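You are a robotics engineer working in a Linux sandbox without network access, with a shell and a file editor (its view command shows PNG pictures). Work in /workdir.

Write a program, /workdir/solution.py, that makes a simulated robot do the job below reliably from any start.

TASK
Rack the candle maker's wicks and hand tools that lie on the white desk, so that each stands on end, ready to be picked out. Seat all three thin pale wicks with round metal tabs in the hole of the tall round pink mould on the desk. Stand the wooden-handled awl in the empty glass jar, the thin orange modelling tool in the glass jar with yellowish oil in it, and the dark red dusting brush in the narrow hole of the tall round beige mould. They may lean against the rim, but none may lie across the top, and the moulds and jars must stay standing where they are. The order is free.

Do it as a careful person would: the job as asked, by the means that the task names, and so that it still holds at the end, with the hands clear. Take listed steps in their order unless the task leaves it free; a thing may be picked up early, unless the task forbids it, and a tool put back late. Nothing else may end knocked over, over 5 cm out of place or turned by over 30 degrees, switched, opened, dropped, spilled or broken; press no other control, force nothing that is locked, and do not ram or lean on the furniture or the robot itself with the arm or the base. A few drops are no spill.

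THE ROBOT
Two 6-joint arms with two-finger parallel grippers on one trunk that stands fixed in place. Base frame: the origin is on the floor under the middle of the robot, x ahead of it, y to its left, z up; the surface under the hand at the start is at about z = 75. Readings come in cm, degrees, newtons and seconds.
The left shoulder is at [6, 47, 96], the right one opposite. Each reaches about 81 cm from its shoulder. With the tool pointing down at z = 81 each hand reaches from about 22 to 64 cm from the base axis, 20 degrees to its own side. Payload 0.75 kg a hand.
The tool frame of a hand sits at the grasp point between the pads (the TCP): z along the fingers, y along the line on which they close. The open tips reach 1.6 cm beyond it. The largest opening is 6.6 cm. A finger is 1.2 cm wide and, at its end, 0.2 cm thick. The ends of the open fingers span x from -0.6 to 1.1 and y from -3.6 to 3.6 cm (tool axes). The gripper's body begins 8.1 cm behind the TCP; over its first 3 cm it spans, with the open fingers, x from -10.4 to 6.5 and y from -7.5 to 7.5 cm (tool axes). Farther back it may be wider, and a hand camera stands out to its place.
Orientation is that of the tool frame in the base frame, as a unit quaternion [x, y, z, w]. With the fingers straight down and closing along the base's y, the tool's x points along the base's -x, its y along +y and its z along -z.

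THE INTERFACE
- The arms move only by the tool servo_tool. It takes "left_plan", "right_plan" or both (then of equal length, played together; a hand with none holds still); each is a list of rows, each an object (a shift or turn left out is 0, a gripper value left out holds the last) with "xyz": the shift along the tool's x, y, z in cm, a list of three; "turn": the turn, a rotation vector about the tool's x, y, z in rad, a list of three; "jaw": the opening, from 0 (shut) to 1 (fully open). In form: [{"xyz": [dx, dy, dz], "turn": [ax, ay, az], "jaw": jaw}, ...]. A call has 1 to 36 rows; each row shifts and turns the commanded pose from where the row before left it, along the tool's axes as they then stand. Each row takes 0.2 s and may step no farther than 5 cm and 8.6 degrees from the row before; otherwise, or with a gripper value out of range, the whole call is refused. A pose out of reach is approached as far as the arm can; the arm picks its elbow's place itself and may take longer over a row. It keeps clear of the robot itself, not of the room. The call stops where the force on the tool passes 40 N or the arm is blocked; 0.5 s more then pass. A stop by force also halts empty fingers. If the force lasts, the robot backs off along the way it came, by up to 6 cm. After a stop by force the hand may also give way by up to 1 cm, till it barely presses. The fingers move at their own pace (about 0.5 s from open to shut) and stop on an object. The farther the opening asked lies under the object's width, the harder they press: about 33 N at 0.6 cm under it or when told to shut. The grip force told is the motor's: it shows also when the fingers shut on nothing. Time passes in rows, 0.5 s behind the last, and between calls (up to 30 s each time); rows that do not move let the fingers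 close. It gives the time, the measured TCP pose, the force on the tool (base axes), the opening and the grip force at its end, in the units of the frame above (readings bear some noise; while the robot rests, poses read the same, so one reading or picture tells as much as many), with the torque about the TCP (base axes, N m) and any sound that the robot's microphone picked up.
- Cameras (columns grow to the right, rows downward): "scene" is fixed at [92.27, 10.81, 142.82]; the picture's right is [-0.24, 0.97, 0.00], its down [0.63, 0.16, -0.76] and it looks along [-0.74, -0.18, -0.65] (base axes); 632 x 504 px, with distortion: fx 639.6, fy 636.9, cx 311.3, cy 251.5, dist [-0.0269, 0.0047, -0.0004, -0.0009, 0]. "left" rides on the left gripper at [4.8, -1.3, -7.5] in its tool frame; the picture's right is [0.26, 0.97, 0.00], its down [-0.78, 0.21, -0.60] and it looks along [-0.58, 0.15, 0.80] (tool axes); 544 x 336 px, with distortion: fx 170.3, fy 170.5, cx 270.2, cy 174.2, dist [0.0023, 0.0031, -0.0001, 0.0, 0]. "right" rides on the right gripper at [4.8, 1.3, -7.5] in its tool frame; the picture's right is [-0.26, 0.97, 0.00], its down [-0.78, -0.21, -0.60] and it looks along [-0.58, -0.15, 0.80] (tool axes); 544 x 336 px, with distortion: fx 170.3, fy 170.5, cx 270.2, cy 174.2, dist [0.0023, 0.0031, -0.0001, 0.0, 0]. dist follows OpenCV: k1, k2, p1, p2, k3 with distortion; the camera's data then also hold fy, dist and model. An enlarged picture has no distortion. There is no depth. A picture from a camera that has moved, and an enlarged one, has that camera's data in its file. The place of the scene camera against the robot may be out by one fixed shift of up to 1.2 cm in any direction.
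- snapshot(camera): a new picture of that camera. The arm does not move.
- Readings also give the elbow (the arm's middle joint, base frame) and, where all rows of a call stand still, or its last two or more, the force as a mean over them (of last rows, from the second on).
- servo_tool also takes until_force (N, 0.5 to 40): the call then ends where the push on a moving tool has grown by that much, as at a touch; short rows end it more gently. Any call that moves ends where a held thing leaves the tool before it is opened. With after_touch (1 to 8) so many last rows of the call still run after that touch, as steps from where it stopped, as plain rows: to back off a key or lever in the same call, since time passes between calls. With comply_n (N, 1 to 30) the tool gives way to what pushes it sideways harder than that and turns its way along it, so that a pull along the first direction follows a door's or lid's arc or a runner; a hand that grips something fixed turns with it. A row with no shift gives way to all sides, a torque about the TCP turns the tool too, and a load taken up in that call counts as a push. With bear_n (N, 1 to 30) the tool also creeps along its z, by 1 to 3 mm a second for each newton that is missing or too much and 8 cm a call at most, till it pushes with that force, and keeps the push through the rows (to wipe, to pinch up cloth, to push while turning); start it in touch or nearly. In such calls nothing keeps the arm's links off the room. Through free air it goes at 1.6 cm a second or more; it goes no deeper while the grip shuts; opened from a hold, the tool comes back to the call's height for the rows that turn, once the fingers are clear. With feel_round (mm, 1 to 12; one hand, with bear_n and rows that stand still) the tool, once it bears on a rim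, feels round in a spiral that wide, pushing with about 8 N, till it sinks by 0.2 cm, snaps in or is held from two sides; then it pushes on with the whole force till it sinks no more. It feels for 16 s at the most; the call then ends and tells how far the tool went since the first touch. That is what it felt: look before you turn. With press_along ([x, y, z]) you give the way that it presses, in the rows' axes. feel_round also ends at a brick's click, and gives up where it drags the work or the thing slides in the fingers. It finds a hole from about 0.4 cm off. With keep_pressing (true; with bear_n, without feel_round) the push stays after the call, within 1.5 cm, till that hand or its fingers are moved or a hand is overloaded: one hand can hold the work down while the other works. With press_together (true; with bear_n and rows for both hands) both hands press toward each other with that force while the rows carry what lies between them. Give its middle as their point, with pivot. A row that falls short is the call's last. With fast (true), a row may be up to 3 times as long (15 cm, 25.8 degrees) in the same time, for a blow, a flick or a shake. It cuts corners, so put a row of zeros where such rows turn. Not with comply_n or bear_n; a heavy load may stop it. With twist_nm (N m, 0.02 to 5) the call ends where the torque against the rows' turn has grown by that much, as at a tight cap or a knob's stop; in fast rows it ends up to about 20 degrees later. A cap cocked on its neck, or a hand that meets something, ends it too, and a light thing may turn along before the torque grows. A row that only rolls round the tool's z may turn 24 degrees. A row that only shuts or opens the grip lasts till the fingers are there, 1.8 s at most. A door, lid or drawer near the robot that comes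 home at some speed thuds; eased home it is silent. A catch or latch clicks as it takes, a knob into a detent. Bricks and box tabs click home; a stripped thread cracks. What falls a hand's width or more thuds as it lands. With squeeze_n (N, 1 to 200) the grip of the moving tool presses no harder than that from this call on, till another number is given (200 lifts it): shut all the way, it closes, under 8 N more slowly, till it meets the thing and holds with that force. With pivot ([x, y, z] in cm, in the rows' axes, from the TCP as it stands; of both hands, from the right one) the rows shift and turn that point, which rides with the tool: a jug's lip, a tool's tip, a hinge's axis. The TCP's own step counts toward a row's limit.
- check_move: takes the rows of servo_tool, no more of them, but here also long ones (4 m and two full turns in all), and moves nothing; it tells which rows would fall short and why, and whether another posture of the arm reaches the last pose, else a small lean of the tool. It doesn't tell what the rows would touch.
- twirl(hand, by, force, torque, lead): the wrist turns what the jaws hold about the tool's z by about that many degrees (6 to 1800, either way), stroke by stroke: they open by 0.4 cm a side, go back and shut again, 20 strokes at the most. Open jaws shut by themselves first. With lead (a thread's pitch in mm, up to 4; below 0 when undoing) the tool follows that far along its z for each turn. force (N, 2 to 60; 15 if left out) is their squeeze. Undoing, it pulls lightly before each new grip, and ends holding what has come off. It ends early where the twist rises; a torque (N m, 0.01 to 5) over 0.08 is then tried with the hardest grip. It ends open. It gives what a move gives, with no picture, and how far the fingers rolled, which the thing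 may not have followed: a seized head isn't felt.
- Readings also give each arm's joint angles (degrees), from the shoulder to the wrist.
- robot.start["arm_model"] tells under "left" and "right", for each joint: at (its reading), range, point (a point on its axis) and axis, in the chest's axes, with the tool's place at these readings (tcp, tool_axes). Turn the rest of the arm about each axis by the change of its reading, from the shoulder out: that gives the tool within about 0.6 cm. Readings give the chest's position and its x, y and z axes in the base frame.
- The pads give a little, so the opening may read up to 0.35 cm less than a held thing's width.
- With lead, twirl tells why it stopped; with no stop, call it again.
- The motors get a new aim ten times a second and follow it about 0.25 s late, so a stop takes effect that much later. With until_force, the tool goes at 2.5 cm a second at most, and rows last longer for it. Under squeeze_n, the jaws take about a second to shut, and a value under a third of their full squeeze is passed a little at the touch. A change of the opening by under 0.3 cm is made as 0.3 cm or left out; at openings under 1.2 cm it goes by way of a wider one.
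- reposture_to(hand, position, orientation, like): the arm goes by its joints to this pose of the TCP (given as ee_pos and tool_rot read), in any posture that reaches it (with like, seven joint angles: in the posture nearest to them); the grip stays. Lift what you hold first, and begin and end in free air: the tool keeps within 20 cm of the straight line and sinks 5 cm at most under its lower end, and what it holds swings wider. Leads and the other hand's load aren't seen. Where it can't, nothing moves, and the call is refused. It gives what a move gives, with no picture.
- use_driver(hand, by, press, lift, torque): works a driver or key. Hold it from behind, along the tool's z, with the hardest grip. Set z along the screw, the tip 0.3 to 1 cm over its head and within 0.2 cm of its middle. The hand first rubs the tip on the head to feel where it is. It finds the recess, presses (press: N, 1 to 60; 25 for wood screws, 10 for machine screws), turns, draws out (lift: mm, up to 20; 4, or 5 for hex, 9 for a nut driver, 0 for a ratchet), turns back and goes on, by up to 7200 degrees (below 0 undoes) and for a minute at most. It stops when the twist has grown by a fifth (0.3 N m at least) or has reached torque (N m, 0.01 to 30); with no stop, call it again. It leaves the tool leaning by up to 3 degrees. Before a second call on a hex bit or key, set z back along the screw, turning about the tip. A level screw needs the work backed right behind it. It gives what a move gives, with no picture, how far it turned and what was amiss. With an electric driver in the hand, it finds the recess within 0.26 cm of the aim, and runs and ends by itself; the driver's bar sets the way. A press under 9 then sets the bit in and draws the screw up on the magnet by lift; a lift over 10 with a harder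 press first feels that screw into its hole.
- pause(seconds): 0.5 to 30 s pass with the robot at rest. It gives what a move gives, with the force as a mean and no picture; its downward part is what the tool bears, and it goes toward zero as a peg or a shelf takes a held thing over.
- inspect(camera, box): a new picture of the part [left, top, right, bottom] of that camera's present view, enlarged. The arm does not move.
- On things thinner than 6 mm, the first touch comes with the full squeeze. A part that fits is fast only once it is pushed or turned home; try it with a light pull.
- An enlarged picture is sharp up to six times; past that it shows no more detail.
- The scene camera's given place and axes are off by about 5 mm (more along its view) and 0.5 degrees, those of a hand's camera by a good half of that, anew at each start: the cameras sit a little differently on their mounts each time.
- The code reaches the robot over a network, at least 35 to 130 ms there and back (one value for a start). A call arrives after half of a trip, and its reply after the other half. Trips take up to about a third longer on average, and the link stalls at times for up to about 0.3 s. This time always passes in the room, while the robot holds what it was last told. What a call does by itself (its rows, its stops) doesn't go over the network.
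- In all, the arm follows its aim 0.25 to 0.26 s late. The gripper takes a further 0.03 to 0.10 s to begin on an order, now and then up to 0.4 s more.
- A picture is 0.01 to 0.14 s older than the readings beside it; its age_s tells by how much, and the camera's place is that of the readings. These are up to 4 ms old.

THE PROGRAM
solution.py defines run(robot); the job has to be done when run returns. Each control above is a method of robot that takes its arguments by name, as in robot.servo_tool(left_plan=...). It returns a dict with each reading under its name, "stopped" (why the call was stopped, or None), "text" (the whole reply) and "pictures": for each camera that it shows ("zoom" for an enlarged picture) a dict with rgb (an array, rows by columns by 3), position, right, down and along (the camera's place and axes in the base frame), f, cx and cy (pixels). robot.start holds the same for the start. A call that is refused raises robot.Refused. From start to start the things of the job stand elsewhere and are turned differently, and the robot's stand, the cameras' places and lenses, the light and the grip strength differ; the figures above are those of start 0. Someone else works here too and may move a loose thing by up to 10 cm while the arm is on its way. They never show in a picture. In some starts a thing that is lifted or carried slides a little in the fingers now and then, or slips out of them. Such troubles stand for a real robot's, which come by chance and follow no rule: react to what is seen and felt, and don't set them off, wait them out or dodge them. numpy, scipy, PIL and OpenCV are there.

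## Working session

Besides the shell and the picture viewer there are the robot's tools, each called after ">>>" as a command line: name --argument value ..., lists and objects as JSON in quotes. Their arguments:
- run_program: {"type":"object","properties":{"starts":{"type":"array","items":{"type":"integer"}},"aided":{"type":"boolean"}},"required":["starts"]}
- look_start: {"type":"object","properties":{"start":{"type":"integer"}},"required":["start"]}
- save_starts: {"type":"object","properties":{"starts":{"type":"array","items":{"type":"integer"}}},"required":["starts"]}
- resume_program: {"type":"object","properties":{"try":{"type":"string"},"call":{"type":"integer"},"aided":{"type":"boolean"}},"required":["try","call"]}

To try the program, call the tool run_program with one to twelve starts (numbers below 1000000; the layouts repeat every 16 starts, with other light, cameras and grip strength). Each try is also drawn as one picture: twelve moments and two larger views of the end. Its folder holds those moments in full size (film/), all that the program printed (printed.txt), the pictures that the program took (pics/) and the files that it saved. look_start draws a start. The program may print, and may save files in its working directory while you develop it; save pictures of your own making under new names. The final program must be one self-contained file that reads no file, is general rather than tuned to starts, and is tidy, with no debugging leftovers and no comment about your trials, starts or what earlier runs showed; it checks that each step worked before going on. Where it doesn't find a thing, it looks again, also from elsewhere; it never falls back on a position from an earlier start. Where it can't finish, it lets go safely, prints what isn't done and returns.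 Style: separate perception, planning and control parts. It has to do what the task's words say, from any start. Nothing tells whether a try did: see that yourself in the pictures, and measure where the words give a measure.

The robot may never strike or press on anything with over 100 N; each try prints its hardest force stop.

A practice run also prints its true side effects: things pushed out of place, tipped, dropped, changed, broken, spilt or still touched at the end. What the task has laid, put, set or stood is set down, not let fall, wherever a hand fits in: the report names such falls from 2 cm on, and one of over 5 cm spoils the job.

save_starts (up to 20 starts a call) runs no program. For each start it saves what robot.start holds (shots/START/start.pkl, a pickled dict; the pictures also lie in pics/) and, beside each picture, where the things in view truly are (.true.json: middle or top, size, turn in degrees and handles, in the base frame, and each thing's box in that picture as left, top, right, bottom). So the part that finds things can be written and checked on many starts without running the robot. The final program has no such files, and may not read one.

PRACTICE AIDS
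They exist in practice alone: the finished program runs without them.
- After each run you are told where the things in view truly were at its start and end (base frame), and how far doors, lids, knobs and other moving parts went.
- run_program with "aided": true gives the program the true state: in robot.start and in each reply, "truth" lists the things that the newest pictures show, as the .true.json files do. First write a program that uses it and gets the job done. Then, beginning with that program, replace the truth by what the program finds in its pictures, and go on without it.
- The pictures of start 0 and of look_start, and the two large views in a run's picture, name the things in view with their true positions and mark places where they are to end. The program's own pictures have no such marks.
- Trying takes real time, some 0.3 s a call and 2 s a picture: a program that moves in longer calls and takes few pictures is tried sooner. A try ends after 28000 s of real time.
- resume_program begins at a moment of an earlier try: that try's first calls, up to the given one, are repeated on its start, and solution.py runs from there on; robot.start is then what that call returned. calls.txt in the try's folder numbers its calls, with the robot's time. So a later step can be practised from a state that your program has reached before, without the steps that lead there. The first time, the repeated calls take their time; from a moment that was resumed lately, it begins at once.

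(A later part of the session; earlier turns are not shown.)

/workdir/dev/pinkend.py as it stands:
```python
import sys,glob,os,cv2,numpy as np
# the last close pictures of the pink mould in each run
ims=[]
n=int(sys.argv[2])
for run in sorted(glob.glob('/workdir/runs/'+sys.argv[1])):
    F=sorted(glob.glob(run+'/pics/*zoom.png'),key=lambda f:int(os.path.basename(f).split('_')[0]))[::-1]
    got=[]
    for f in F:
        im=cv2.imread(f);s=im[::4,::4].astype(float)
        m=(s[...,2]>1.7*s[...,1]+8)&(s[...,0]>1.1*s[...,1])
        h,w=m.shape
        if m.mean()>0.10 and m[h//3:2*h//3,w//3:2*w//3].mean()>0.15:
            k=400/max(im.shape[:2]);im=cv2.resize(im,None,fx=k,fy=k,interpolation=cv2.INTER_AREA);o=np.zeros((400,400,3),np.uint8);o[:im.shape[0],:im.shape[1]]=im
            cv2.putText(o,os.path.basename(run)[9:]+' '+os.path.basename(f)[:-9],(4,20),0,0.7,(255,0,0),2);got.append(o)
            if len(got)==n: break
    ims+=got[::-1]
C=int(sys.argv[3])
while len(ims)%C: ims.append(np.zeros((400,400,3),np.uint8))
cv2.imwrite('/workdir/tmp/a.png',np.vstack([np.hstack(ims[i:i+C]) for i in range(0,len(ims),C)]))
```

```bash
cd /workdir && cp solution.py final_v3.py && python dev/pinkend.py '083_*' 1 4; ls runs/083_start903 runs/083_start903/film; sed -n 800,1250p solution.py
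```

```text
runs/083_start903:
calls.txt
film
film.png
pics
printed.txt
solution.py

runs/083_start903/film:
00_0s.png
01_21s.png
02_47s.png
03_86s.png
04_110s.png
05_138s.png
06_175s.png
07_218s.png
08_276s.png
09_379s.png
10_469s.png
11_557s.png
    def look(self, camera, points, margin):
        """A view of the points with a margin round them, as far as the camera takes them in."""
        whole = self._whole(camera)
        pixels = whole.project(np.array(points)[:, None] + margin * np.r_[np.eye(3), -np.eye(3)]).reshape(-1, 2)
        low = np.clip(pixels.min(0), 0, whole.size - 40)
        return self._part(camera, whole, low, np.clip(pixels.max(0), low + 40, whole.size))

    def plan(self, camera):
        """A plan of the desk; of a hand's camera, the part under it."""
        whole = self._whole(camera)
        spots = DESK_SPOTS
        if camera != "scene":
            spots = spots[np.linalg.norm(level(spots - whole.place), axis=1) < 32]
        tile = whole.size / 3
        stride = (whole.size - tile) / 3
        pixels = np.r_[whole.project(spots), [whole.size / 2]]
        pixels = pixels[np.all((pixels >= 0) & (pixels < whole.size), 1)]
        corners = stride * np.unique(np.clip(np.round((pixels - tile / 2) / stride), 0, 3).astype(int), axis=0)
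        tiles = [self._part(camera, whole, corner, corner + tile) for corner in corners]
        return plan_view(tiles, spots.min(0)[:2] - 6, spots.max(0)[:2] + 6)

    def lying(self, hand, rod, reach):
        """The lying rod as the hand's camera shows it, or None. In a burnt-out picture it may be faint."""
        view = self.look(hand, [rod.foot, rod.head], reach + 0.5).but(blur=0.7)
        seen = fit_lying(view, rod, (reach, reach))
        return seen if seen.score > SURE_ROD - 0.18 * ramp(burnt(view).mean(), 0.15, 0.4) else None

    def holder(self, camera, holder, points):
        """A view of the holder and the points, pinned to the holder; None if it doesn't show that.
        The scene camera has told where the holder is, while a hand's camera has to find it first."""
        seen, roll = holder, 0.3 * DEG
        if camera != "scene":
            wide = self.look(camera, [holder.at(4)], 10.0)
            seen, roll = sight_holder(wide, holder, (6, 6, 7 * DEG), (0.17, 0.17, 3.5 * DEG)), 4 * DEG
        points = np.r_[holder.mouth + 2 * np.array([EX, -EX, EY, -EY]), [holder.at(1.5)], points]
        view = self.look(camera, points + seen.mouth - holder.mouth, 3.0)
        seen = sight_holder(view, seen, (0.6, 0.6, roll, 2.0), (0.12, 0.12, roll / 2, 1.0))
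        return pin(view, seen, holder) if seen.score > SURE_HOLDER - 0.22 else None


# ======================================================================================
# Planning
# ======================================================================================

FINGERS_DOWN = np.diag([-1.0, 1.0, -1.0])
FULL_OPENING = 6.6
FINGERTIP = np.array([0.25, 0.0, 1.6])            # middle of the fingers' ends, tool axes
STAND_FRONT, STAND_TOP = 17.6, 83.3               # the board that carries the arms
TURRET, TURRET_RADIUS = (6.0, 47.0, 100.0), 11.0  # top of the left arm's base; the right one is opposite
CLUTTER_FRONT, CLUTTER_TOP = 60.0, 86.0           # the back of the desk, where other things stand
HOVER = 7.5                                       # over a grasp, for the first close look
LIFT = 11.0                                       # over a grasp, before the rod is turned
GATE, ENTRY = 4.3, 0.8                            # of a rod's foot over the mouth, for a rough and a fine aim
SAG = 1.5                                         # of a rising arm under its commanded way
BACK_OFF = 6.0                                    # from a rod that was let go
REST_LEAN = 39 * DEG                              # of a hand tool that rests against its holder's rim


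def finger_section(z):
    """From where to where a finger spans along the tool's x at that z, and how thick it is."""
    return [np.interp(z, (-6.5, -4.5, 1.6), sizes) for sizes in ((-1.9, -2.2, -0.2), (2.3, 2.8, 0.7), (2.4, 2.3, 0.2))]


class Kinematics:
    """Closed-form kinematics of one arm, with the measures from the robot's own arm model.

    The joints are waist, shoulder, elbow, forearm roll, wrist pitch and wrist roll, with their
    signs turned so that both arms share the formulas."""

    MOVING = [0, 1, 3, 4, 5, 6]
    TOOL = np.array([[0.0, 0, 1], [0, 1, 0], [-1, 0, 0]])

    def __init__(self, start, hand):
        model = start["arm_model"][hand]
        point, axis = np.array(model["point"]), np.array(model["axis"])
        upper, fore, tool = point[3] - point[1], point[5] - point[3], model["tcp"] - point[5]
        self.hand = hand
        self.snags = []         # postures in which a step went wrong; plans shun them
        self.shoulder = point[1] + start["chest position"]
        self.upper, self.fore, self.tool = (np.linalg.norm(v) for v in (upper, fore, tool))
        self.crook = np.arccos(upper[2] / self.upper) * np.sign(upper @ fore - upper[2] * fore[2])
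        self.crook -= model["at"][1] * DEG
        self.signs = np.sign([axis[0] @ UP, 1, 1, axis[4] @ fore, 1, axis[6] @ tool])
        self.low, self.high = np.array(model["range"])[self.MOVING].T * DEG
        pose, camera = read_pose(start, hand), start["pictures"][hand]
        self.camera = (camera["position"] - pose.pos) @ pose.rot
        self.gaze = unit(camera["along"] - 0.33 * np.asarray(camera["down"])) @ pose.rot     # past the fingers

    def from_reading(self, degrees):
        return np.array(degrees)[self.MOVING] * DEG * self.signs

    def to_reading(self, joints):
        return np.insert(joints * self.signs / DEG, 2, 0.0).tolist()

    def elbow(self, joints):
        return self.shoulder + self.upper * heading(joints[..., 0], np.pi / 2 - self.crook - joints[..., 1])

    def forward(self, joints):
        waist, shoulder, elbow, roll, pitch, twist = joints.T
        fore = turn(UP, waist) @ turn(EY, shoulder + elbow - np.pi / 2)
        hand = fore @ turn(EX, roll) @ turn(EY, pitch) @ turn(EX, twist)
        return Pose(self.elbow(joints) + self.fore * fore[..., 0] + self.tool * hand[..., 0], hand @ self.TOOL)

    def inverse(self, pose, bend):
        """Joints for poses, with the wrist pitched to the side that bend (+1 or -1) gives."""
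        x, y, z = (pose.pos - self.tool * pose.rot[..., 2] - self.shoulder).T
        waist, out = np.arctan2(y, x), np.hypot(x, y)
        span = np.hypot(out, z)
        cosine = (self.upper ** 2 + span ** 2 - self.fore ** 2) / (2 * self.upper * span)
        upper = np.arctan2(out, z) - np.arccos(np.clip(cosine, -1, 1))
        fore = np.arctan2(self.upper * np.cos(upper) - z, out - self.upper * np.sin(upper))
        wrist = np.swapaxes(turn(UP, waist) @ turn(EY, fore), -1, -2) @ pose.rot @ self.TOOL.T
        return np.stack([waist, upper - self.crook, fore + np.pi / 2 - upper + self.crook,
                         np.arctan2(bend * wrist[..., 1, 0], -bend * wrist[..., 2, 0]),
                         bend * np.arccos(np.clip(wrist[..., 0, 0], -1, 1)),
                         np.arctan2(bend * wrist[..., 0, 1], bend * wrist[..., 0, 2])], -1)

    def slack(self, joints):
        """Degrees left to the nearest joint limit, to a stretched arm or to a straight wrist."""
        to_limit = np.minimum(joints - self.low, self.high - joints).min(-1)
        to_stretch = joints[..., 2] - self.crook - 20 * DEG
        to_straight = np.abs(joints[..., 4]) - 6 * DEG
        return np.minimum.reduce([to_limit, to_stretch, to_straight]) / DEG

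    def hull(self, opening):
        """Points that outline the hand, in tool axes."""
        def box(*spans):
            grid = combinations(*(np.linspace(a, b, int(np.ceil((b - a) / 2.6)) + 1) for a, b in spans))
            return grid.T[np.any([(g == a) | (g == b) for g, (a, b) in zip(grid, spans)], 0)]

        parts = [box((-1.7, 3.0), (-7.5, 7.5), (-9.7, -7.6)),
                 box((-3.2, 2.0), (-2.5, 2.5), (-22.0, -9.7)),
                 box((-10.4, -5.3), (-2.5, 2.5), (-13.5, -9.3)),
                 box(*((c - 1.2, c + 1.2) for c in self.camera + [0.4, 0, 0]))]
        for z in (1.6, 0.9, 0.2, -0.6, -1.6, -3.0, -4.5, -6.5):
            back, front, thick = finger_section(z)
            outer = opening / 2 + thick
            parts.append(combinations((back, (back + front) / 2, front), (-outer, 0, outer), (z,)).T)
        return np.vstack(parts)

    def body(self, pose, joints, opening):
        """Balls (middles, radii) round hand and forearm; they grow with what the readings may be off."""
        hull = self.hull(opening)
        hand = pose.pos[..., None, :] + hull @ np.swapaxes(pose.rot, -1, -2)
        wrist = (pose.pos - self.tool * pose.rot[..., 2])[..., None, :]
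        share = np.linspace(0.1, 1, 8)[:, None]
        forearm = wrist + share * (self.elbow(joints)[..., None, :] - wrist)
        doubt = np.minimum(0.3 + 0.06 * np.linalg.norm(hull, axis=1), 1.2)
        return np.concatenate([hand, forearm], -2), np.r_[doubt, np.full(len(share), 4.0)]


def corner(a, b):
    """The distance from a square edge, given those from its two faces."""
    return np.hypot(np.maximum(a, 0), np.maximum(b, 0)) + np.minimum(np.maximum(a, b), 0)


def clearance(balls, desk, skip=None, touching=False, clutter_front=CLUTTER_FRONT):
    """Least distance of the balls from the robot's stand, the desk and all on it but the rod skip.

    With touching, the fingers (the smallest balls) may come down to the desk."""
    points, radii = balls
    x, y, z = np.moveaxis(points, -1, 0)
    gaps = [np.where(touching & (radii < 0.6), np.inf, z - DESK_Z),
            corner(x - STAND_FRONT, z - STAND_TOP), corner(clutter_front - x, z - CLUTTER_TOP) + 0.5,
            corner(np.hypot(x - TURRET[0], np.abs(y) - TURRET[1]) - TURRET_RADIUS, z - TURRET[2])]
    for holder in desk.holders.values():
        aside = np.linalg.norm(points[..., :2] - holder.mouth[:2], axis=-1)
        gaps.append(corner(aside - holder.kind.radius, z - holder.mouth[2]))
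    for rod in desk.lying + desk.standing():
        if rod is not skip:
            gaps.append(segment_distance(points, rod.foot, rod.head) - rod.kind.thickness / 2)
    return (np.minimum.reduce(gaps) - radii).min(-1)


def shortfall(value, wanted, scale):
    """A cost that is 0 from the wanted value up and 1 at scale under it."""
    return (np.maximum(wanted - value, 0) / scale) ** 2


def stations_cost(kin, stations, bend, openings, desk, **allowances):
    """Cost of going straight through batches of poses, infinite where the arm can't, and the joints
    at the first of them."""
    joints = np.array([kin.inverse(pose, bend) for pose in stations])
    slack = kin.slack(joints).min(0)
    swing = np.abs(np.diff(joints, axis=0)).max((0, 2), initial=0.0)
    able = (slack > 4) & (swing < 70 * DEG)
    room = np.full(len(slack), -np.inf)
    if able.any():
        room[able] = np.min([clearance(kin.body(pose.pick(able), q[able], opening), desk, **allowances)
                             for pose, q, opening in zip(stations, joints, openings)], 0)
    cost = shortfall(slack, 18, 10) + shortfall(room, 0.8, 0.5) + shortfall(room, 2.5, 3) + 0.5 * swing ** 2
    for snag in kin.snags:
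        cost += 3 * np.exp(-np.sum((joints[0] - snag) ** 2, -1) / 0.5)
    return np.where(room > -0.3, cost, np.inf), joints[0]


def sight_gap(balls, eye, target):
    """How far the balls stay from the line of sight."""
    return (segment_distance(balls[0], target, eye) - balls[1]).min(-1)


def hidden_share(balls, eye, mouth):
    """How much of a holder's mouth and of the space over it the balls hide from the eye."""
    spots = mouth + np.r_[2.8 * heading(np.arange(0, 360, 72) * DEG), np.outer((0, 1.5, 3.5), UP)]
    return np.mean([ramp(sight_gap(balls, eye, spot), 1.6, 0.3) for spot in spots], 0)


class Grasp(NamedTuple):
    cost: float
    hand: str
    rod: Rod
    style: np.ndarray       # grip distance, side of the hand toward the foot, slant, roll
    pose: Pose
    joints: np.ndarray      # hovering over it


class Seating(NamedTuple):
    cost: float
    axis: np.ndarray        # of the rod
    joints: np.ndarray      # at the gate
    gate: np.ndarray        # three places of the rod's foot, from the holder's mouth
    entry: np.ndarray
    seat: np.ndarray
    away: np.ndarray        # the hand's way out


def grasp_pose(rod, style):
    """The pose with the open fingers round the lying rod and down on the desk."""
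    grip, side, slant, roll = style
    along = unit(level(rod.axis))
    square = np.c_[-along, np.cross(UP, along), -UP] @ turn(UP, (1 - side) * np.pi / 2)
    rot = turn(along, roll * DEG) @ turn(np.cross(UP, along), slant * DEG) @ square
    tip_height = 0.45 * np.abs(rot[..., 2, 0]) + (rod.kind.opening / 2 + 0.2) * np.abs(rot[..., 2, 1])
    point = rod.at(grip)
    beyond = (DESK_Z + tip_height - point[..., 2]) / rot[..., 2, 2]
    return Pose(point + beyond[..., None] * rot[..., 2] - rot @ FINGERTIP, rot)


def hover_offset(rod, style):
    """From a grasp to over the middle of the rod, where the hand's camera takes in both its ends."""
    return HOVER * UP + level(rod.middle - rod.at(style[0]))


def grasp_options(kin, rod, original, desk):
    """The ways for one hand to take the rod, the cheapest first."""
    kind = rod.kind
    slants = (-10, 0, 5, 10, 20) if kind.tab else (-10, 0, 10, 18, 25, 32)
    styles = combinations(kind.grips, (1, -1), slants, (0, -5, 5, -10, 10, -16, 16))
    poses = grasp_pose(rod, styles)
    stations = [poses.shifted(by) for by in (*np.linspace(hover_offset(rod, styles), 2.5 * UP, 3), 0, LIFT * UP)]
    openings = [FULL_OPENING] + [kind.opening] * 4
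    cost, joints = stations_cost(kin, stations, 1, openings, desk, skip=original, touching=True)
    grip, _, slant, roll = styles
    meeting = (kind.opening / 2 + 0.2) * np.sin((np.abs(roll) + 4) * DEG)       # height at which the tips shut
    cost += 0.25 * np.abs(grip - kind.grips[0]) + ((slant - kind.slant) / 20) ** 2 + (roll / 15) ** 2
    cost += 4 * (meeting / (rod.at(grip)[:, 2] - DESK_Z)) ** 4
    return [Grasp(cost[i], kin.hand, rod, styles[:, i], poses.pick(i), joints[i])
            for i in np.argsort(cost) if np.isfinite(cost[i])]


def finger_gap(poses, opening, rod):
    """How far level fingers that come down to a batch of poses stay from the top of a standing rod."""
    top = rod.at(np.linspace(0.65, 1, 5) * rod.kind.length)
    _, y, z = np.moveaxis((top - poses.pos[:, None]) @ poses.rot, -1, 0)
    return corner(np.abs(y) - opening / 2 - finger_section(z)[2], z - FINGERTIP[2]).min(1)


def plan_seating(kin, held, desk, eye, step=15):
    """The best way to stand the held rod (in tool axes) in its holder, in sight of the eye."""
    kind, holder = held.kind, desk.holders[held.kind.holder]
    spin, way, bend = combinations(np.arange(0, 360, step) * DEG, np.arange(0, 360, 2 * step) * DEG, (1, -1))
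    axis = heading(way, (90 - kind.lean) * DEG)
    rot = turn_between(UP, axis) @ turn(UP, spin) @ turn_between(held.axis, UP)
    seat = kind.seat * heading(way) + (holder.kind.floor - holder.kind.height) * UP
    mates = desk.mates(kind)
    back = unit(-level(rot[..., 2]))
    entry = max(kind.seat, 0) * heading(way) + ENTRY * UP
    gate = level(entry) + GATE * UP + (2.0 if mates else 0.0) * unit(heading(way) + 0.5 * back)
    away = unit(back + 0.35 * UP)
    seated = Pose(holder.mouth + seat - rot @ held.foot, rot)
    above = seated.shifted(entry - seat)
    stations = [seated.shifted(gate - seat), above, seated, seated.shifted(BACK_OFF * away)]
    cost, joints = stations_cost(kin, stations, bend, [kind.release] * 4, desk,
                                 clutter_front=max(CLUTTER_FRONT, holder.mouth[0] + holder.kind.radius + 1))
    able = np.isfinite(cost)
    if not able.any():
        return None
    cost[able] += 5 * hidden_share(kin.body(above.pick(able), joints[able], 0.0), eye, holder.mouth)
    to_helper = unit(level(kin.shoulder * [1, -1, 1] - holder.mouth))       # whose camera has to see past the hand
    cost += 2 * ramp(back @ to_helper, 0.7, 0.9)
    if kind.count > 1:      # they go round the hole, so that the last place is left on the hand's side
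        sides = [unit(level(mate.foot)) for mate in mates] + [back] * (len(mates) < kind.count - 1)
        cost += sum(2 * (np.sum(heading(way) * side, -1) - np.cos(2 * np.pi / kind.count)) ** 2 for side in sides)
    else:
        cost += 0.3 * (1 - heading(way) @ EX) + shortfall(np.arccos(axis @ unit(eye - holder.mouth)) / DEG, 42, 15)
        head = holder.mouth + seat + kind.length * np.sin(REST_LEAN) * heading(way)
        cost += sum(shortfall(np.linalg.norm(level(head - other.mouth), axis=1), 8, 4)
                    for other in desk.holders.values() if other is not holder)
    if kind.top_heavy:      # it leans on one finger, which lowers it to the rim as the jaws open
        cost += 10 * (1 - np.abs(rot[:, 2, 1]) / np.sin(kind.lean * DEG))
    track = np.r_[np.linspace(gate, entry, 5), np.linspace(entry, seat, 5)]
    for mate in mates:
        cost += shortfall(segment_distance(track, mate.foot, mate.head), kind.tab + 0.5, 0.25).mean(0)
        cost += 6 * ramp(finger_gap(seated, kind.release, mate.shifted(holder.mouth)), 0.6, -0.3) ** 2
    best = np.argmin(cost)
    return Seating(cost[best], axis[best], joints[best], gate[best], entry[best], seat[best], away[best])


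def plan_grasp(kins, rod, desk, eye):
    """The grasp that serves best both to take the rod and to stand it in its holder."""
    best = None
    for kin, way in itertools.product(kins, [rod, rod.reversed()] if rod.kind.reversible else [rod]):
        tried = set()
        for grasp in grasp_options(kin, way, rod, desk):
            hold = tuple(grasp.style[1:3])
            if hold in tried or (best and grasp.cost >= best.cost):
                continue
            tried.add(hold)
            seating = plan_seating(kin, way.in_tool(grasp.pose), desk, eye, step=30)
            if seating:
                cost = grasp.cost + seating.cost + 0.1 * np.abs(seating.joints - grasp.joints).sum()
                if not best or cost < best.cost:
                    best = grasp._replace(cost=cost)
    return best


def plan_viewpoint(kin, target, desk, other, eyes, axis=UP, steepness=36):
    """Joints from which the hand's camera sees the target and the space over it past the other
    arm's balls, from another side of the axis than the eyes that already look, and out of their way."""
    toward = np.arctan2(*(kin.shoulder - target)[1::-1])
    azimuth, elevation, distance, roll, bend = combinations(
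        toward + np.arange(-90, 91, 15) * DEG, (steepness + np.array([-9, 0, 9, 20])) * DEG, (27, 33, 40),
        np.array([0, 180]) * DEG, (1, -1))
    outward = heading(azimuth, elevation)
    rot = (turn(outward, roll) @ turn(UP, azimuth + np.pi) @ turn(EY, elevation) @ kin.TOOL
           @ turn_between(kin.gaze, UP))
    camera = target + 2.5 * UP + distance[:, None] * outward
    poses = Pose(camera - rot @ kin.camera, rot)
    cost, joints = stations_cost(kin, [poses], bend, [FULL_OPENING], desk)
    cost += 0.03 * distance + ((elevation - steepness * DEG) / (25 * DEG)) ** 2 + 0.1 * np.abs(joints[:, 3:]).sum(1)
    for eye in eyes:
        cost += 6 * (outward @ unit(eye - target)) ** 4
        cost += 2 * (unit(np.cross(axis, outward)) @ unit(np.cross(axis, eye - target))) ** 4
    for i in np.flatnonzero(np.isfinite(cost)):
        balls = kin.body(poses.pick(i), joints[i], FULL_OPENING)
        apart = balls_apart(balls, other)
        cost[i] += shortfall(apart, 8, 2) + shortfall(clearance(balls, desk), 4, 2) if apart > 3 else np.inf
        cost[i] += 8 * hidden_share((other[0], other[1] + 0.8), camera[i], target)
        cost[i] += sum(8 * hidden_share(balls, eye, target) for eye in eyes[:1])
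        for rod in desk.standing():
            if np.linalg.norm(level(rod.foot - target)) > 4:
                stem = rod.at(np.linspace(0, rod.kind.length, 12))
                cost[i] += shortfall(sight_gap((stem, 0.5), camera[i], target), 3, 2.5)
    return joints[np.argmin(cost)] if np.isfinite(cost).any() else None


def plan_rest(kin, eye):
    """Joints with which the arm hides the least of the desk from the eye and is out of the other's way."""
    side = np.sign(kin.shoulder[1])
    pos = combinations((8, 16, 24, 32, 40), side * np.array([24, 32, 42, 52, 60]), (102, 110)).T
    poses = Pose(pos, np.tile(FINGERS_DOWN, (len(pos), 1, 1)))
    cost, joints = stations_cost(kin, [poses], 1, [FULL_OPENING], Desk())
    cost += shortfall(np.linalg.norm(level(pos - kin.shoulder), axis=1), 22, 1)
    cost += 0.02 * np.linalg.norm(pos - [24, side * 32, 102], axis=1)
    spots = combinations(np.arange(22, 60, 4), np.arange(-46, 42, 4), (DESK_Z + 2,)).T[:, None]
    for i in np.flatnonzero(cost < 10):
        cost[i] += 0.2 * np.sum(sight_gap(kin.body(poses.pick(i), joints[i], FULL_OPENING), eye, spots) < 1.5)
    return joints[np.argmin(cost)]


def balls_apart(a, b):
    gaps = np.linalg.norm(a[0][..., ::2, None, :] - b[0][::2], axis=-1)
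    return (gaps - a[1][::2, None] - b[1][::2]).min()


def ways_between(kin, start, goal):
    """Ways between two postures as joints, the plainest first. The wrist turns evenly while the tool
    goes straight over the desk or in an arch; on the last way, all joints turn evenly."""
    ends = kin.forward(np.array([start, goal])).pos
    for rise, pull in ((0, 0), (4, 0), (8, 0), (13, 0), (8, 8), (19, 0), (13, 14)):
        steps = max(np.abs(goal - start).max() / (5 * DEG), (np.linalg.norm(ends[1] - ends[0]) + 3 * rise) / 2.5)
        share = np.linspace(0, 1, int(steps) + 3)[:, None]
        bulge = rise * UP + pull * unit(level(kin.shoulder - ends.mean(0)))
        done = share * share * (3 - 2 * share) if rise else share
        track = ends[0] + done * (ends[1] - ends[0]) + np.sin(np.pi * share) * bulge
        joints = start + done * (goal - start)
        for _ in range(8):
            pos = kin.forward(joints).pos
            slope = np.stack([(kin.forward(joints + 1e-4 * e).pos - pos) / 1e-4 for e in np.eye(6)[:3]], -1)
            across = np.swapaxes(slope, 1, 2)
            change = np.linalg.solve(across @ slope + 20 * np.eye(3), across @ (track - pos)[..., None])
            joints[:, :3] += np.clip(change[..., 0], -0.2, 0.2)
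            joints[:, 2] = np.clip(joints[:, 2], kin.crook + 20 * DEG, kin.high[2] - 5 * DEG)
        yield joints
    yield np.linspace(start, goal, 40)


def plan_transit(kin, start, goal, opening, desk, other, held=None):
    """Joints along a way between two postures that is free of things and of the other arm's balls, or None."""
    best, best_spare = None, -3.0       # with less than that, something would be touched
    for joints in ways_between(kin, start, goal):
        poses = kin.forward(joints)
        points, radii = kin.body(poses, joints, opening)
        if held:
            stem = held.at(np.linspace(0, held.kind.length, 8))
            points = np.concatenate([points, poses.pos[:, None] + stem @ np.swapaxes(poses.rot, 1, 2)], 1)
            radii = np.r_[radii, np.full(len(stem), 1.0)]
        room = clearance((points - SAG * UP, radii), desk)
        widening = np.linspace(0, 15, len(room))        # at its ends, a way has no more room than they have
        wanted = np.minimum(2.5, np.minimum(room[0] + widening, room[-1] + widening[::-1]) - 0.3)
        spare = min((room - wanted).min(), balls_apart((points[::2], radii), other) - 4.5)
        if spare >= 0:
            return joints
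        if spare > best_spare:
            best, best_spare = joints, spare
    return best


# ======================================================================================
# Control
# ======================================================================================

MAX_ROWS = 36
STRAIGHT_WRIST = 10 * DEG       # the pitch within which the wrist's two rolls are hard to tell apart
HOP = 6                         # the most steps of a way that are gone by the joints at once


def read_pose(reply, hand):
    return Pose(np.array(reply[f"{hand}_ee_pos"], float), Rotation.from_quat(reply[f"{hand}_tool_rot"]).as_matrix())


def turn_vector(a, b):
    """The rotation vector from the axes a to b, in the axes a."""
    return Rotation.from_matrix(np.swapaxes(a, -1, -2) @ b).as_rotvec()


class Arm:
    """Moves one arm. Rows build on the commanded pose, which the soft joints trail, so that pose
    is kept beside the measured one."""

    def __init__(self, robot, hand):
        self.robot, self.hand = robot, hand
        self.kin = Kinematics(robot.start, hand)
        self.reply = robot.start
        self.command = self.pose

    @property
    def pose(self):
        return read_pose(self.reply, self.hand)

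    @property
```

View /workdir/runs/083_start903/film.png

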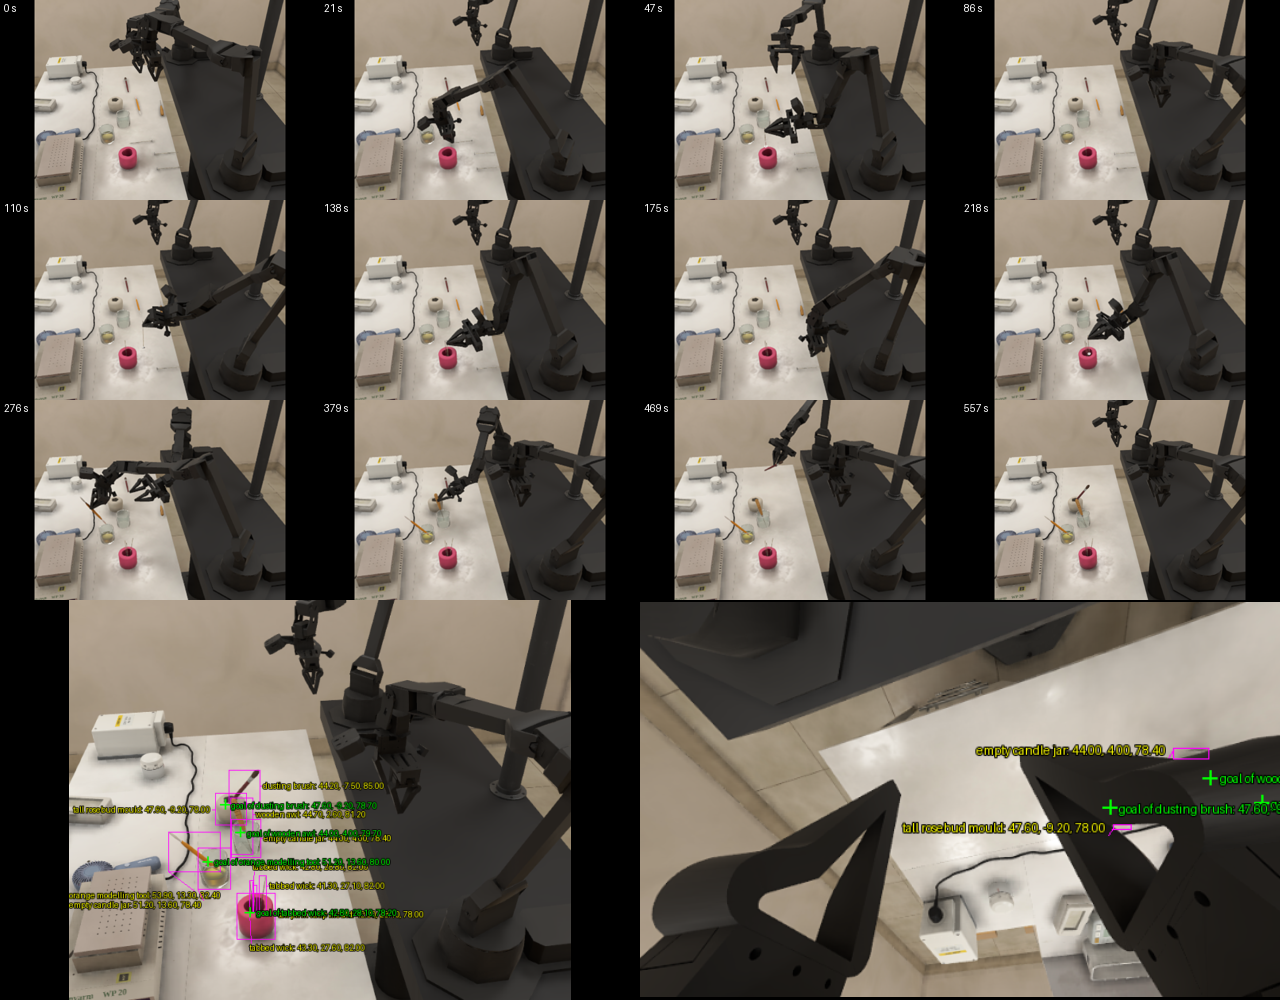

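```bash
cd /workdir && sed -n 1250,1790p solution.py
```

```text
    @property
    def joints(self):
        return self.kin.from_reading(self.reply[f"{self.hand}_joint angles"])

    @property
    def gap(self):
        return self.reply[f"{self.hand}_finger_gap"]

    @property
    def holding(self):
        """Whether something keeps the shut jaws apart."""
        return self.gap > 0.03

    @property
    def push(self):
        return self.reply[f"{self.hand}_ft_force"][2]

    @property
    def eye(self):
        return self.pose.pos + self.pose.rot @ self.kin.camera

    def body(self):
        return self.kin.body(self.pose, self.joints, self.gap)

    def _ask(self, control, **arguments):
        try:
            return control(**arguments)
        except self.robot.Refused as refusal:
            raise Refusal(str(refusal)) from refusal

    def _call(self, control, **arguments):
        self.reply = self._ask(control, **arguments)
        if self.reply["stopped"]:
            self.command = self.pose
            raise Setback(self.reply["stopped"])

    def _plan(self, poses):
        rows = [{"xyz": ((b.pos - a.pos) @ a.rot).tolist(), "turn": turn_vector(a.rot, b.rot).tolist()}
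                for a, b in zip([self.command] + poses, poses)]
        return {f"{self.hand}_plan": rows}

    def follow(self, poses):
        """Commands the poses one after the other, a row each."""
        for first in range(0, len(poses), MAX_ROWS):
            part = poses[first:first + MAX_ROWS]
            self._call(self.robot.servo_tool, **self._plan(part))
            self.command, pose = part[-1], self.pose
            if (any("out of reach" in key for key in self.reply) or np.linalg.norm(pose.pos - self.command.pos) > 5.5
                    or np.linalg.norm(turn_vector(pose.rot, self.command.rot)) > 12 * DEG):
                self.command = pose
                with contextlib.suppress(Setback):      # gives the motors an aim that is known exactly
                    self.reposture(self.joints)
                raise Setback(f"the {self.hand} arm fell short of its aim")

    def shift(self, by, rot=None, step=2.0):
        """Moves the commanded pose along a straight line, and turns it to rot."""
        start = self.command
        twist = turn_vector(start.rot, start.rot if rot is None else rot)
        rows = int(max(np.linalg.norm(by) / step, np.linalg.norm(twist) / (6 * DEG))) + 1
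        self.follow([Pose(start.pos + share * by, start.rot @ turn(twist, share))
                     for share in np.arange(1, rows + 1) / rows])

    def move(self, pose, step=2.0):
        self.shift(pose.pos - self.command.pos, pose.rot, step)

    def settle(self, target, point=np.zeros(3), within=0.12, tries=3):
        """Brings a point of the tool to the target by its readings, making up for friction and sag."""
        for _ in range(tries):
            error = target - self.pose.pos - self.pose.rot @ point
            if np.linalg.norm(error * [1, 1, 0.5]) < within:
                return
            self.shift(error, step=1.0)

    def _glide(self, joints):
        """Follows a way given in joint angles, in rows of a gentle pace."""
        poses = self.kin.forward(joints)
        effort = np.max([np.linalg.norm(np.diff(poses.pos, axis=0), axis=1) / 3.5,
                         np.linalg.norm(turn_vector(poses.rot[:-1], poses.rot[1:]), axis=1) / (7.5 * DEG),
                         np.abs(np.diff(joints, axis=0)).max(1) / (9 * DEG)], 0)
        spent = np.r_[0, np.cumsum(effort + 1e-6)]
        marks = np.linspace(0, spent[-1], int(spent[-1]) + 2)[1:]
        poses = self.kin.forward(np.array([np.interp(marks, spent, column) for column in joints.T]).T)
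        poses = [poses.pick(i) for i in range(len(marks))]
        outline = poses[::-(len(poses) // MAX_ROWS + 1)][::-1]
        if f"{self.hand} hand would fall short" in self._ask(self.robot.check_move, **self._plan(outline)):
            raise Setback(f"the {self.hand} arm can't go that way")
        self.follow(poses)
        if np.abs(self.joints - joints[-1]).max() > 45 * DEG:
            self.reposture(joints[-1])

    def travel(self, joints):
        """Follows a way given in joint angles. Rows don't tell the arm how to pass through a straight
        wrist, so that stretch is gone by the joints, in short hops, as far as the robot will."""
        pitch = joints[:, 4] * np.sign(joints[-1, 4])
        reached = max(np.sum(pitch < -STRAIGHT_WRIST) - 1, 0)
        through = np.argmax(pitch >= min(STRAIGHT_WRIST, pitch[-1]))
        if reached:
            self._glide(joints[:reached + 1])
        with contextlib.suppress(Refusal):
            for index in reversed(range(through, reached, -HOP)):
                self.reposture(joints[index])
                reached = index
        if reached < len(joints) - 1:
            self._glide(joints[reached:])

    def reposture(self, joints):
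        pose = self.kin.forward(joints)
        self._call(self.robot.reposture_to, hand=self.hand, position=pose.pos.tolist(),
                   orientation=Rotation.from_matrix(pose.rot).as_quat().tolist(), like=self.kin.to_reading(joints))
        self.command = pose

    def commanded_joints(self):
        return min((self.kin.inverse(self.command, bend) for bend in (1, -1)),
                   key=lambda joints: np.abs(joints - self.joints).sum())

    def set_jaws(self, opening, wait=0):
        self._call(self.robot.servo_tool, **{f"{self.hand}_plan": [{"jaw": opening / FULL_OPENING}] + [{}] * wait})

    def _ease(self):
        """Takes the push off what the hand rests on, without lifting the hand from it."""
        height = self.pose.pos[2]
        for _ in range(4):
            if self.push > 5 and self.pose.pos[2] < height + 0.035:
                self.shift(0.07 * UP)

    def feel_down(self, target, beyond, point=np.zeros(3), step=0.25, line=UP):
        """Lowers a point of the tool in steps down a line through the target, at most so far beyond it.
        Tells whether it met something on the way; the hand then rests on that without pressing."""
        def place():
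            return self.pose.pos + self.pose.rot @ point

        def lead():
            return self.command.pos - self.pose.pos

        stalls, free_lead = 0, lead()
        while place()[2] > target[2] - beyond + step / 2:
            before, push = place(), self.push
            on_line = target + (before - target)[2] * line / line[2]
            self.shift((0.0 if stalls else 0.5) * (on_line - before) - step * line / line[2])
            headway = (before[2] - place()[2]) / step
            stalls = stalls + 1 if headway < 0.25 else 0
            pressing = self.push > (10 if stalls > 1 else max(push + 6, 12) if headway < 0.7 else 22)
            if pressing or lead()[2] < min(free_lead[2], 0) - 1.6:
                self.shift(free_lead - lead() + 0.15 * UP)
                self._ease()
                return True
            if headway > 0.8:
                free_lead = lead()
        return False


# ======================================================================================
# The job
# ======================================================================================

ROUNDS, SEATING_TRIES = 22, 5
FAIR_COST = 8.0             # a rod whose grasp costs more waits for the others
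LOOKOUTS = ((36, 36), (50, 22), (34, 12), (46, -2))     # for the left hand; the right one's are opposite


class Job:
    """Surveys the desk, racks one rod, checks it, and begins again."""

    def __init__(self, robot):
        self.arms = {hand: Arm(robot, hand) for hand in HANDS}
        self.eyes = Eyes(robot)
        self.desk = Desk()
        self.rests = {hand: plan_rest(arm.kin, self.eyes.scene.place) for hand, arm in self.arms.items()}
        self.held = None        # the rod that is being carried, in its hand's tool axes
        self.misses = 0         # picks that have failed in a row
        self.trusted = self.eyes.scene.place        # where the scene camera was anchored before them

    # Getting about

    def other(self, arm):
        return next(each for each in self.arms.values() if each is not arm)

    def go_to(self, arm, joints, held=None):
        start = arm.commanded_joints()
        if np.abs(start - joints).max() > 0.5 * DEG:
            way = plan_transit(arm.kin, start, joints, arm.gap, self.desk, self.other(arm).body(), held)
            if way is None:
                raise Setback(f"the {arm.hand} arm has no free way")
            arm.travel(way)

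    def rest(self, *arms, held=None):
        """Parks the arms; one that is hindered first draws up and toward its place."""
        for arm in arms:
            goal = self.rests[arm.hand]
            for _ in range(3):
                with contextlib.suppress(Setback):
                    self.go_to(arm, goal, held)
                    break
                for way in (UP, unit(level(arm.kin.forward(goal).pos - arm.pose.pos))):
                    with contextlib.suppress(Setback):
                        arm.shift(4 * way)

    @staticmethod
    @contextlib.contextmanager
    def trying(arm, joints):
        """Marks the posture as one to shun if the step fails."""
        try:
            yield
        except Setback as setback:
            if not isinstance(setback, Surprise):
                arm.kin.snags.append(joints)
            raise

    def watch(self, arm, target, eyes=(), **options):
        """Points the hand's camera at the target."""
        joints = plan_viewpoint(arm.kin, target, self.desk, self.other(arm).body(), eyes, **options)
        if joints is None:
            raise Setback(f"the {arm.hand} hand finds no place to look from")
        with self.trying(arm, joints):
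            arm.set_jaws(FULL_OPENING)
            self.go_to(arm, joints)

    def anchor(self, by):
        """Shifts all that is known, and the scene camera with it, to agree with the working hand."""
        self.desk.shift(by)
        self.eyes.scene.place = self.eyes.scene.place + by

    # Finding things

    def take_in(self, camera):
        """Adds what the camera shows to what has been seen in this survey, lined up by the holders."""
        plan = self.eyes.plan(camera)
        holders = find_holders(plan, self.desk)
        offsets = [self.desk.holders[kind].mouth - holders[kind].mouth for kind in filter(self.sees, holders)]
        off = np.median([each for each in offsets if np.linalg.norm(each) < 6] or [np.zeros(3)], 0)
        self.desk.holders.update({kind: holders[kind].shifted(off) for kind in holders if not self.sees(kind)})
        rods = find_rods(plan.but(place=plan.place + off), self.desk)
        if camera != "scene":       # it places a rod less truly, above all one that lies far aside
            for rod in rods:
                rod.score -= 0.12 + (np.linalg.norm(level(rod.middle - plan.place)) / 50) ** 2
            rods = clearest(self.desk.lying + rods, self.desk, 3.5)
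        self.desk.lying = rods

    def check_neighbours(self, arm):
        """Makes sure that the holders round the hand haven't been moved, as far as the scene camera sees them."""
        eye = self.eyes.scene.place
        for holder in self.desk.holders.values():
            near = holder.score and np.linalg.norm(level(holder.mouth - arm.pose.pos)) < 22
            if (near and all(sight_gap(each.body(), eye, holder.at(3)) > 1 for each in self.arms.values())
                    and not self.eyes.holder("scene", holder, [holder.mouth])):
                raise Surprise(f"the {holder.kind.name} is not where it was seen")

    def sees(self, holder_kind):
        return holder_kind in self.desk.holders and self.desk.holders[holder_kind].score > 0

    def survey(self, arms):
        """Looks at the desk anew: with the scene camera, and then, for as long as the caller asks
        for more, with the arms' cameras from over each part of it."""
        for holder in self.desk.holders.values():
            holder.score = 0.0
        self.take_in("scene")
        if len(self.desk.holders) == len(HOLDER_KINDS):
            yield
        for arm in arms:
            for x, y in LOOKOUTS:
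                with contextlib.suppress(Setback):
                    self.watch(arm, np.array([x, y if arm.hand == "left" else -y, DESK_Z]), steepness=69)
                    self.take_in(arm.hand)
            self.rest(arm)
        yield

    def next_grasp(self):
        """The grasp for the next rod, or None, and whether a kind that was due went without one."""
        kins, awkward, passed_over = [arm.kin for arm in self.arms.values()], [], False
        for kind in self.desk.wanted():
            for rod in [rod for rod in self.desk.lying if rod.kind is kind and self.sees(kind.holder)]:
                grasp = plan_grasp(kins, rod, self.desk, self.eyes.scene.place)
                if not grasp:
                    self.desk.nooks.append(rod.middle)
                elif grasp.cost < FAIR_COST:
                    return grasp, passed_over
                else:
                    awkward.append(grasp)
            passed_over |= all(grasp.rod.kind is not kind for grasp in awkward)
        return min(awkward, key=lambda grasp: grasp.cost, default=None), passed_over

    def choose(self):
        """The grasp for the next rod, or None. If a rod is amiss, or after several misses, every
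        camera has its say first."""
        grasp = None
        for _ in self.survey(self.arms.values()):
            grasp, passed_over = self.next_grasp()
            if not passed_over and self.misses < 3:
                break
        return grasp

    def recount(self, kind, most):
        """Looks how many of the kind, so many at most, stand in its holder: from more sides, if they
        are fewer than expected."""
        holder, known = self.desk.holders[kind.holder], self.desk.mates(kind)
        arm = self.arms["left" if holder.mouth[1] > 0 else "right"]
        top = holder.at(kind.length - 1) + 0.25 * kind.length * np.array([EX, -EX, EY, -EY])
        views, eyes = [], []
        for look in range(5):
            if look:
                self.watch(arm, holder.mouth, eyes, steepness=48)
            view = self.eyes.holder(arm.hand if look else "scene", holder, top)
            if look or view:
                eyes.append(arm.eye if look else view.place)
            views += [view] if view else []
            if len(views) > 1:
                found = find_standing(views, kind, holder, known, most)
                if len(found) >= len(known) or look == 4:
                    self.desk.racked = [rod for rod in self.desk.racked if rod.kind is not kind]
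                    self.desk.racked += [rod.shifted(-holder.mouth) for rod in found]
                    break
        self.rest(arm)

    # Picking up and putting back

    def hover(self, arm, grasp):
        """Brings the open hand over the rod, and gives the rod as the hand's camera shows it."""
        rod = grasp.rod
        self.go_to(arm, grasp.joints)
        arm.set_jaws(FULL_OPENING)
        for _ in range(3):
            before, rod = rod, self.eyes.lying(arm.hand, rod, 4.0)
            if not rod:
                self.desk.blanks.append(before.middle)
                self.anchor(self.trusted - self.eyes.scene.place)
                break
            off = level(rod.middle - before.middle)
            self.anchor(off)
            if np.linalg.norm(off) > 2.0 + 0.5 * self.misses:
                break
            arm.move(grasp_pose(rod, grasp.style).shifted(hover_offset(rod, grasp.style)))
            if np.linalg.norm(off) < 1.0:
                if self.misses < 2:
                    self.check_neighbours(arm)
                return rod
        raise (Setback if self.misses > 1 else Surprise)(f"the {grasp.rod.kind.name} is not where it was seen")

    def pick(self, arm, grasp):
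        """Pinches the rod. Gives the pose in which it was taken."""
        rod = self.hover(arm, grasp)
        kind, pose = rod.kind, grasp_pose(rod, grasp.style)
        arm.set_jaws(kind.opening)
        try:
            arm.move(pose.shifted(2.2 * UP))
            arm.settle(pose.pos + 2.0 * UP, within=0.25, tries=1)
            near = self.eyes.lying(arm.hand, rod, 1.2)
            if not near:
                raise Setback(f"the {kind.name} is not seen under the fingers")
            along = unit(level(rod.axis))       # from so near, its ends may be out of sight
            rod = near.shifted(along * (along @ (rod.middle - near.middle)))
            pose = grasp_pose(rod, grasp.style)
            arm.shift(pose.pos + 0.9 * UP - arm.pose.pos, step=0.6)
            if not arm.feel_down(pose.pos, 1.8):
                raise Setback("the fingers did not meet the desk")
            taken = arm.pose
            held = rod.shifted((taken.pos[2] - pose.pos[2]) * UP).in_tool(taken)
            arm.set_jaws(0.0, wait=1)
            if not arm.holding:
                raise Setback(f"the jaws missed the {kind.name}")
        except Setback:
            with contextlib.suppress(Setback):
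                arm.set_jaws(kind.opening)
            arm.shift(HOVER * UP)
            raise
        self.held = Rod(kind, held.foot * [1, 0, 1], unit(held.axis * [1, 0, 1]))
        self.desk.lying.remove(min(self.desk.lying, key=lambda lying: np.linalg.norm(lying.middle - rod.middle)))
        return taken

    def put_back(self, arm, taken):
        """Lays the held rod down where it was taken."""
        over = arm.kin.inverse(taken.shifted(LIFT * UP), 1)
        try:
            self.go_to(arm, over, self.held)
        except Setback:
            arm.reposture(over)
        with contextlib.suppress(Setback):      # if it meets something early, it rests on that
            arm.move(taken.shifted(2.0 * UP))
            arm.feel_down(taken.pos + 0.2 * UP, 0.0)
        arm.set_jaws(self.held.kind.opening, wait=1)
        self.held = None
        arm.shift(HOVER * UP)

    # Standing it in its holder

    def measure(self, arm, wary, rough):
        """Finds the held rod against its holder, from as many sides as it takes. If wary, it breaks
        off when the scene camera loses sight of the holder, which may have been moved."""
        kind, helper = self.held.kind, self.other(arm)
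        if not arm.holding:
            raise Surprise(f"the {kind.name} has left the fingers")
        holder, expected = self.desk.holders[kind.holder], self.held.in_base(arm.pose)
        by_tab = kind.tab and not rough
        rod, sightings, eyes = expected, [], []
        for look in range(4):
            if look > (0 if rough else 1):
                self.watch(helper, holder.mouth, eyes, axis=expected.axis)
            points = [rod.foot] if by_tab else [rod.foot, rod.at(kind.body[1] - 2)]
            view = self.eyes.holder(helper.hand if look else "scene", holder, points)
            if wary and not look and not view:
                raise Setback(f"the {holder.kind.name} is no longer seen in its place")
            if by_tab:
                sighting = view and sight_tab(view, rod)
            else:
                sighting = view and sight_rod(view.without(self.desk.standing()), rod,
                                              3.0 if rough else 1.2, 0.05 if look else 0.01)
            if look or sighting:
                eyes.append(helper.eye if look else view.place)
            if not sighting:
                continue
            for others in [sightings] + [[each] for each in sightings]:     # a wrong one may be left out
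                fused, doubt = fuse([*others, sighting], expected)
                if others and doubt < (1.0 if rough else kind.play):
                    off = level(expected.at(kind.grips[0]) - fused.at(kind.grips[0]))
                    self.anchor(off)
                    self.held = fused.shifted(off).in_tool(arm.pose)
                    return
                rod = fused if np.isfinite(doubt) else rod
            sightings.append(sighting)
        raise Setback(f"the {kind.name} can't be made out over the {holder.kind.name}")

    def present(self, arm, plan, foot):
        """Brings the held rod upright as planned, with its foot at that place from the holder's mouth."""
        target = self.desk.holders[self.held.kind.holder].mouth + foot
        pose = arm.pose
        change = turn_between(pose.rot @ self.held.axis, plan.axis)
        arm.shift(target - change @ pose.rot @ self.held.foot - pose.pos, change @ arm.command.rot, step=0.7)
        arm.settle(target, self.held.foot)

    def seat(self, arm, wary):
        """Stands the held rod in its holder and lets go."""
        kind = self.held.kind
        holder = self.desk.holders[kind.holder]
        plan = plan_seating(arm.kin, self.held, self.desk, self.eyes.scene.place)
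        if not plan:
            raise Setback(f"the {arm.hand} hand finds no way to the {holder.kind.name}")

        def foot():
            return self.held.in_base(arm.pose).foot - holder.mouth

        with self.trying(arm, plan.joints):
            self.go_to(arm, plan.joints, self.held)
            if wary:
                self.check_neighbours(arm)
            self.measure(arm, wary, rough=True)
            if self.held.in_base(arm.pose).axis @ plan.axis < np.cos(10 * DEG):
                raise Surprise(f"the {kind.name} has turned in the fingers")
            self.present(arm, plan, plan.gate)
            try:
                for _ in range(3):
                    self.present(arm, plan, plan.entry)
                    self.measure(arm, wary, rough=False)
                    if np.linalg.norm(level(foot() - plan.entry)) < 0.25 * holder.kind.hole:
                        break
                else:
                    raise Setback(f"the {kind.name} does not come to rest over the hole")
                self.rest(self.other(arm))
                arm.settle(holder.mouth + plan.entry, self.held.foot)
                arm.feel_down(holder.mouth + plan.seat, 0.0, self.held.foot, step=0.5, line=plan.entry - plan.seat)
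                if foot()[2] > plan.seat[2] + 1.3:
                    raise Setback(f"the {kind.name} caught on its way in")
            except Setback:
                arm.shift((plan.gate[2] - foot()[2]) * UP, step=1.0)
                raise
        self.desk.racked.append(self.held.in_base(arm.pose).shifted(-holder.mouth))
        self.held = None
        arm.set_jaws(kind.release, wait=2)
        if kind.nudge:
            arm.set_jaws(kind.nudge, wait=1)
            arm.set_jaws(kind.release, wait=2)
        arm.shift(BACK_OFF * plan.away, step=1.0)

    def rack(self, grasp):
        """Takes a rod to its holder. If it won't go in, it is laid down again."""
        arm, kind = self.arms[grasp.hand], grasp.rod.kind
        helper, racked = self.other(arm), len(self.desk.mates(kind))
        if not self.misses:
            self.trusted = self.eyes.scene.place
        self.misses += 1
        with self.trying(arm, grasp.joints):
            taken = self.pick(arm, grasp)
        self.misses, wary = 0, True
        for attempt in range(SEATING_TRIES + 2):
            try:
                if not attempt:
                    arm.shift(LIFT * UP + max(30 - taken.pos[0], 0) * EX)
                else:
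                    self.rest(helper)
                    self.rest(arm, held=self.held)
                    before = self.desk.holders[kind.holder].mouth
                    any(self.sees(kind.holder) for _ in self.survey([helper]))
                    wary = np.linalg.norm(self.desk.holders[kind.holder].mouth - before) > 0.5
                if attempt < SEATING_TRIES and self.sees(kind.holder):
                    self.seat(arm, wary)
                else:
                    arm.kin.snags.append(grasp.joints)
                    self.put_back(arm, taken)
            except Setback as setback:
                print(f"Trying again: {setback}")
                self.held = self.held if arm.holding else None
            if not self.held:
                break
        self.rest(helper, arm)
        self.recount(kind, racked + 1)

    # The whole

    def confirm(self):
        """Looks anew at all that stands in the holders."""
        for _ in self.survey(self.arms.values()):
            if all(map(self.sees, HOLDER_KINDS)):
                break
        for kind in ROD_KINDS:
            if kind.holder in self.desk.holders:
                self.recount(kind, kind.count - self.desk.tally(kind, self.desk.lying))

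    def run(self):
        confirmed = False
        for _ in range(ROUNDS):
            self.rest(*self.arms.values())
            try:
                grasp = self.desk.wanted() and self.choose()
                if grasp:
                    confirmed = False
                    self.rack(grasp)
                elif confirmed:
                    break
                else:
                    self.confirm()
                    confirmed = True
            except Setback as setback:
                print(f"Trying again: {setback}")
        self.rest(*self.arms.values())
        for kind in self.desk.wanted():
            print(f"Not done: {self.desk.missing(kind)} {kind.name} not seen standing in the {kind.holder.name}.")
        if not self.desk.wanted():
            print("All wicks and tools stand in their holders.")


def run(robot):
    Job(robot).run()
```

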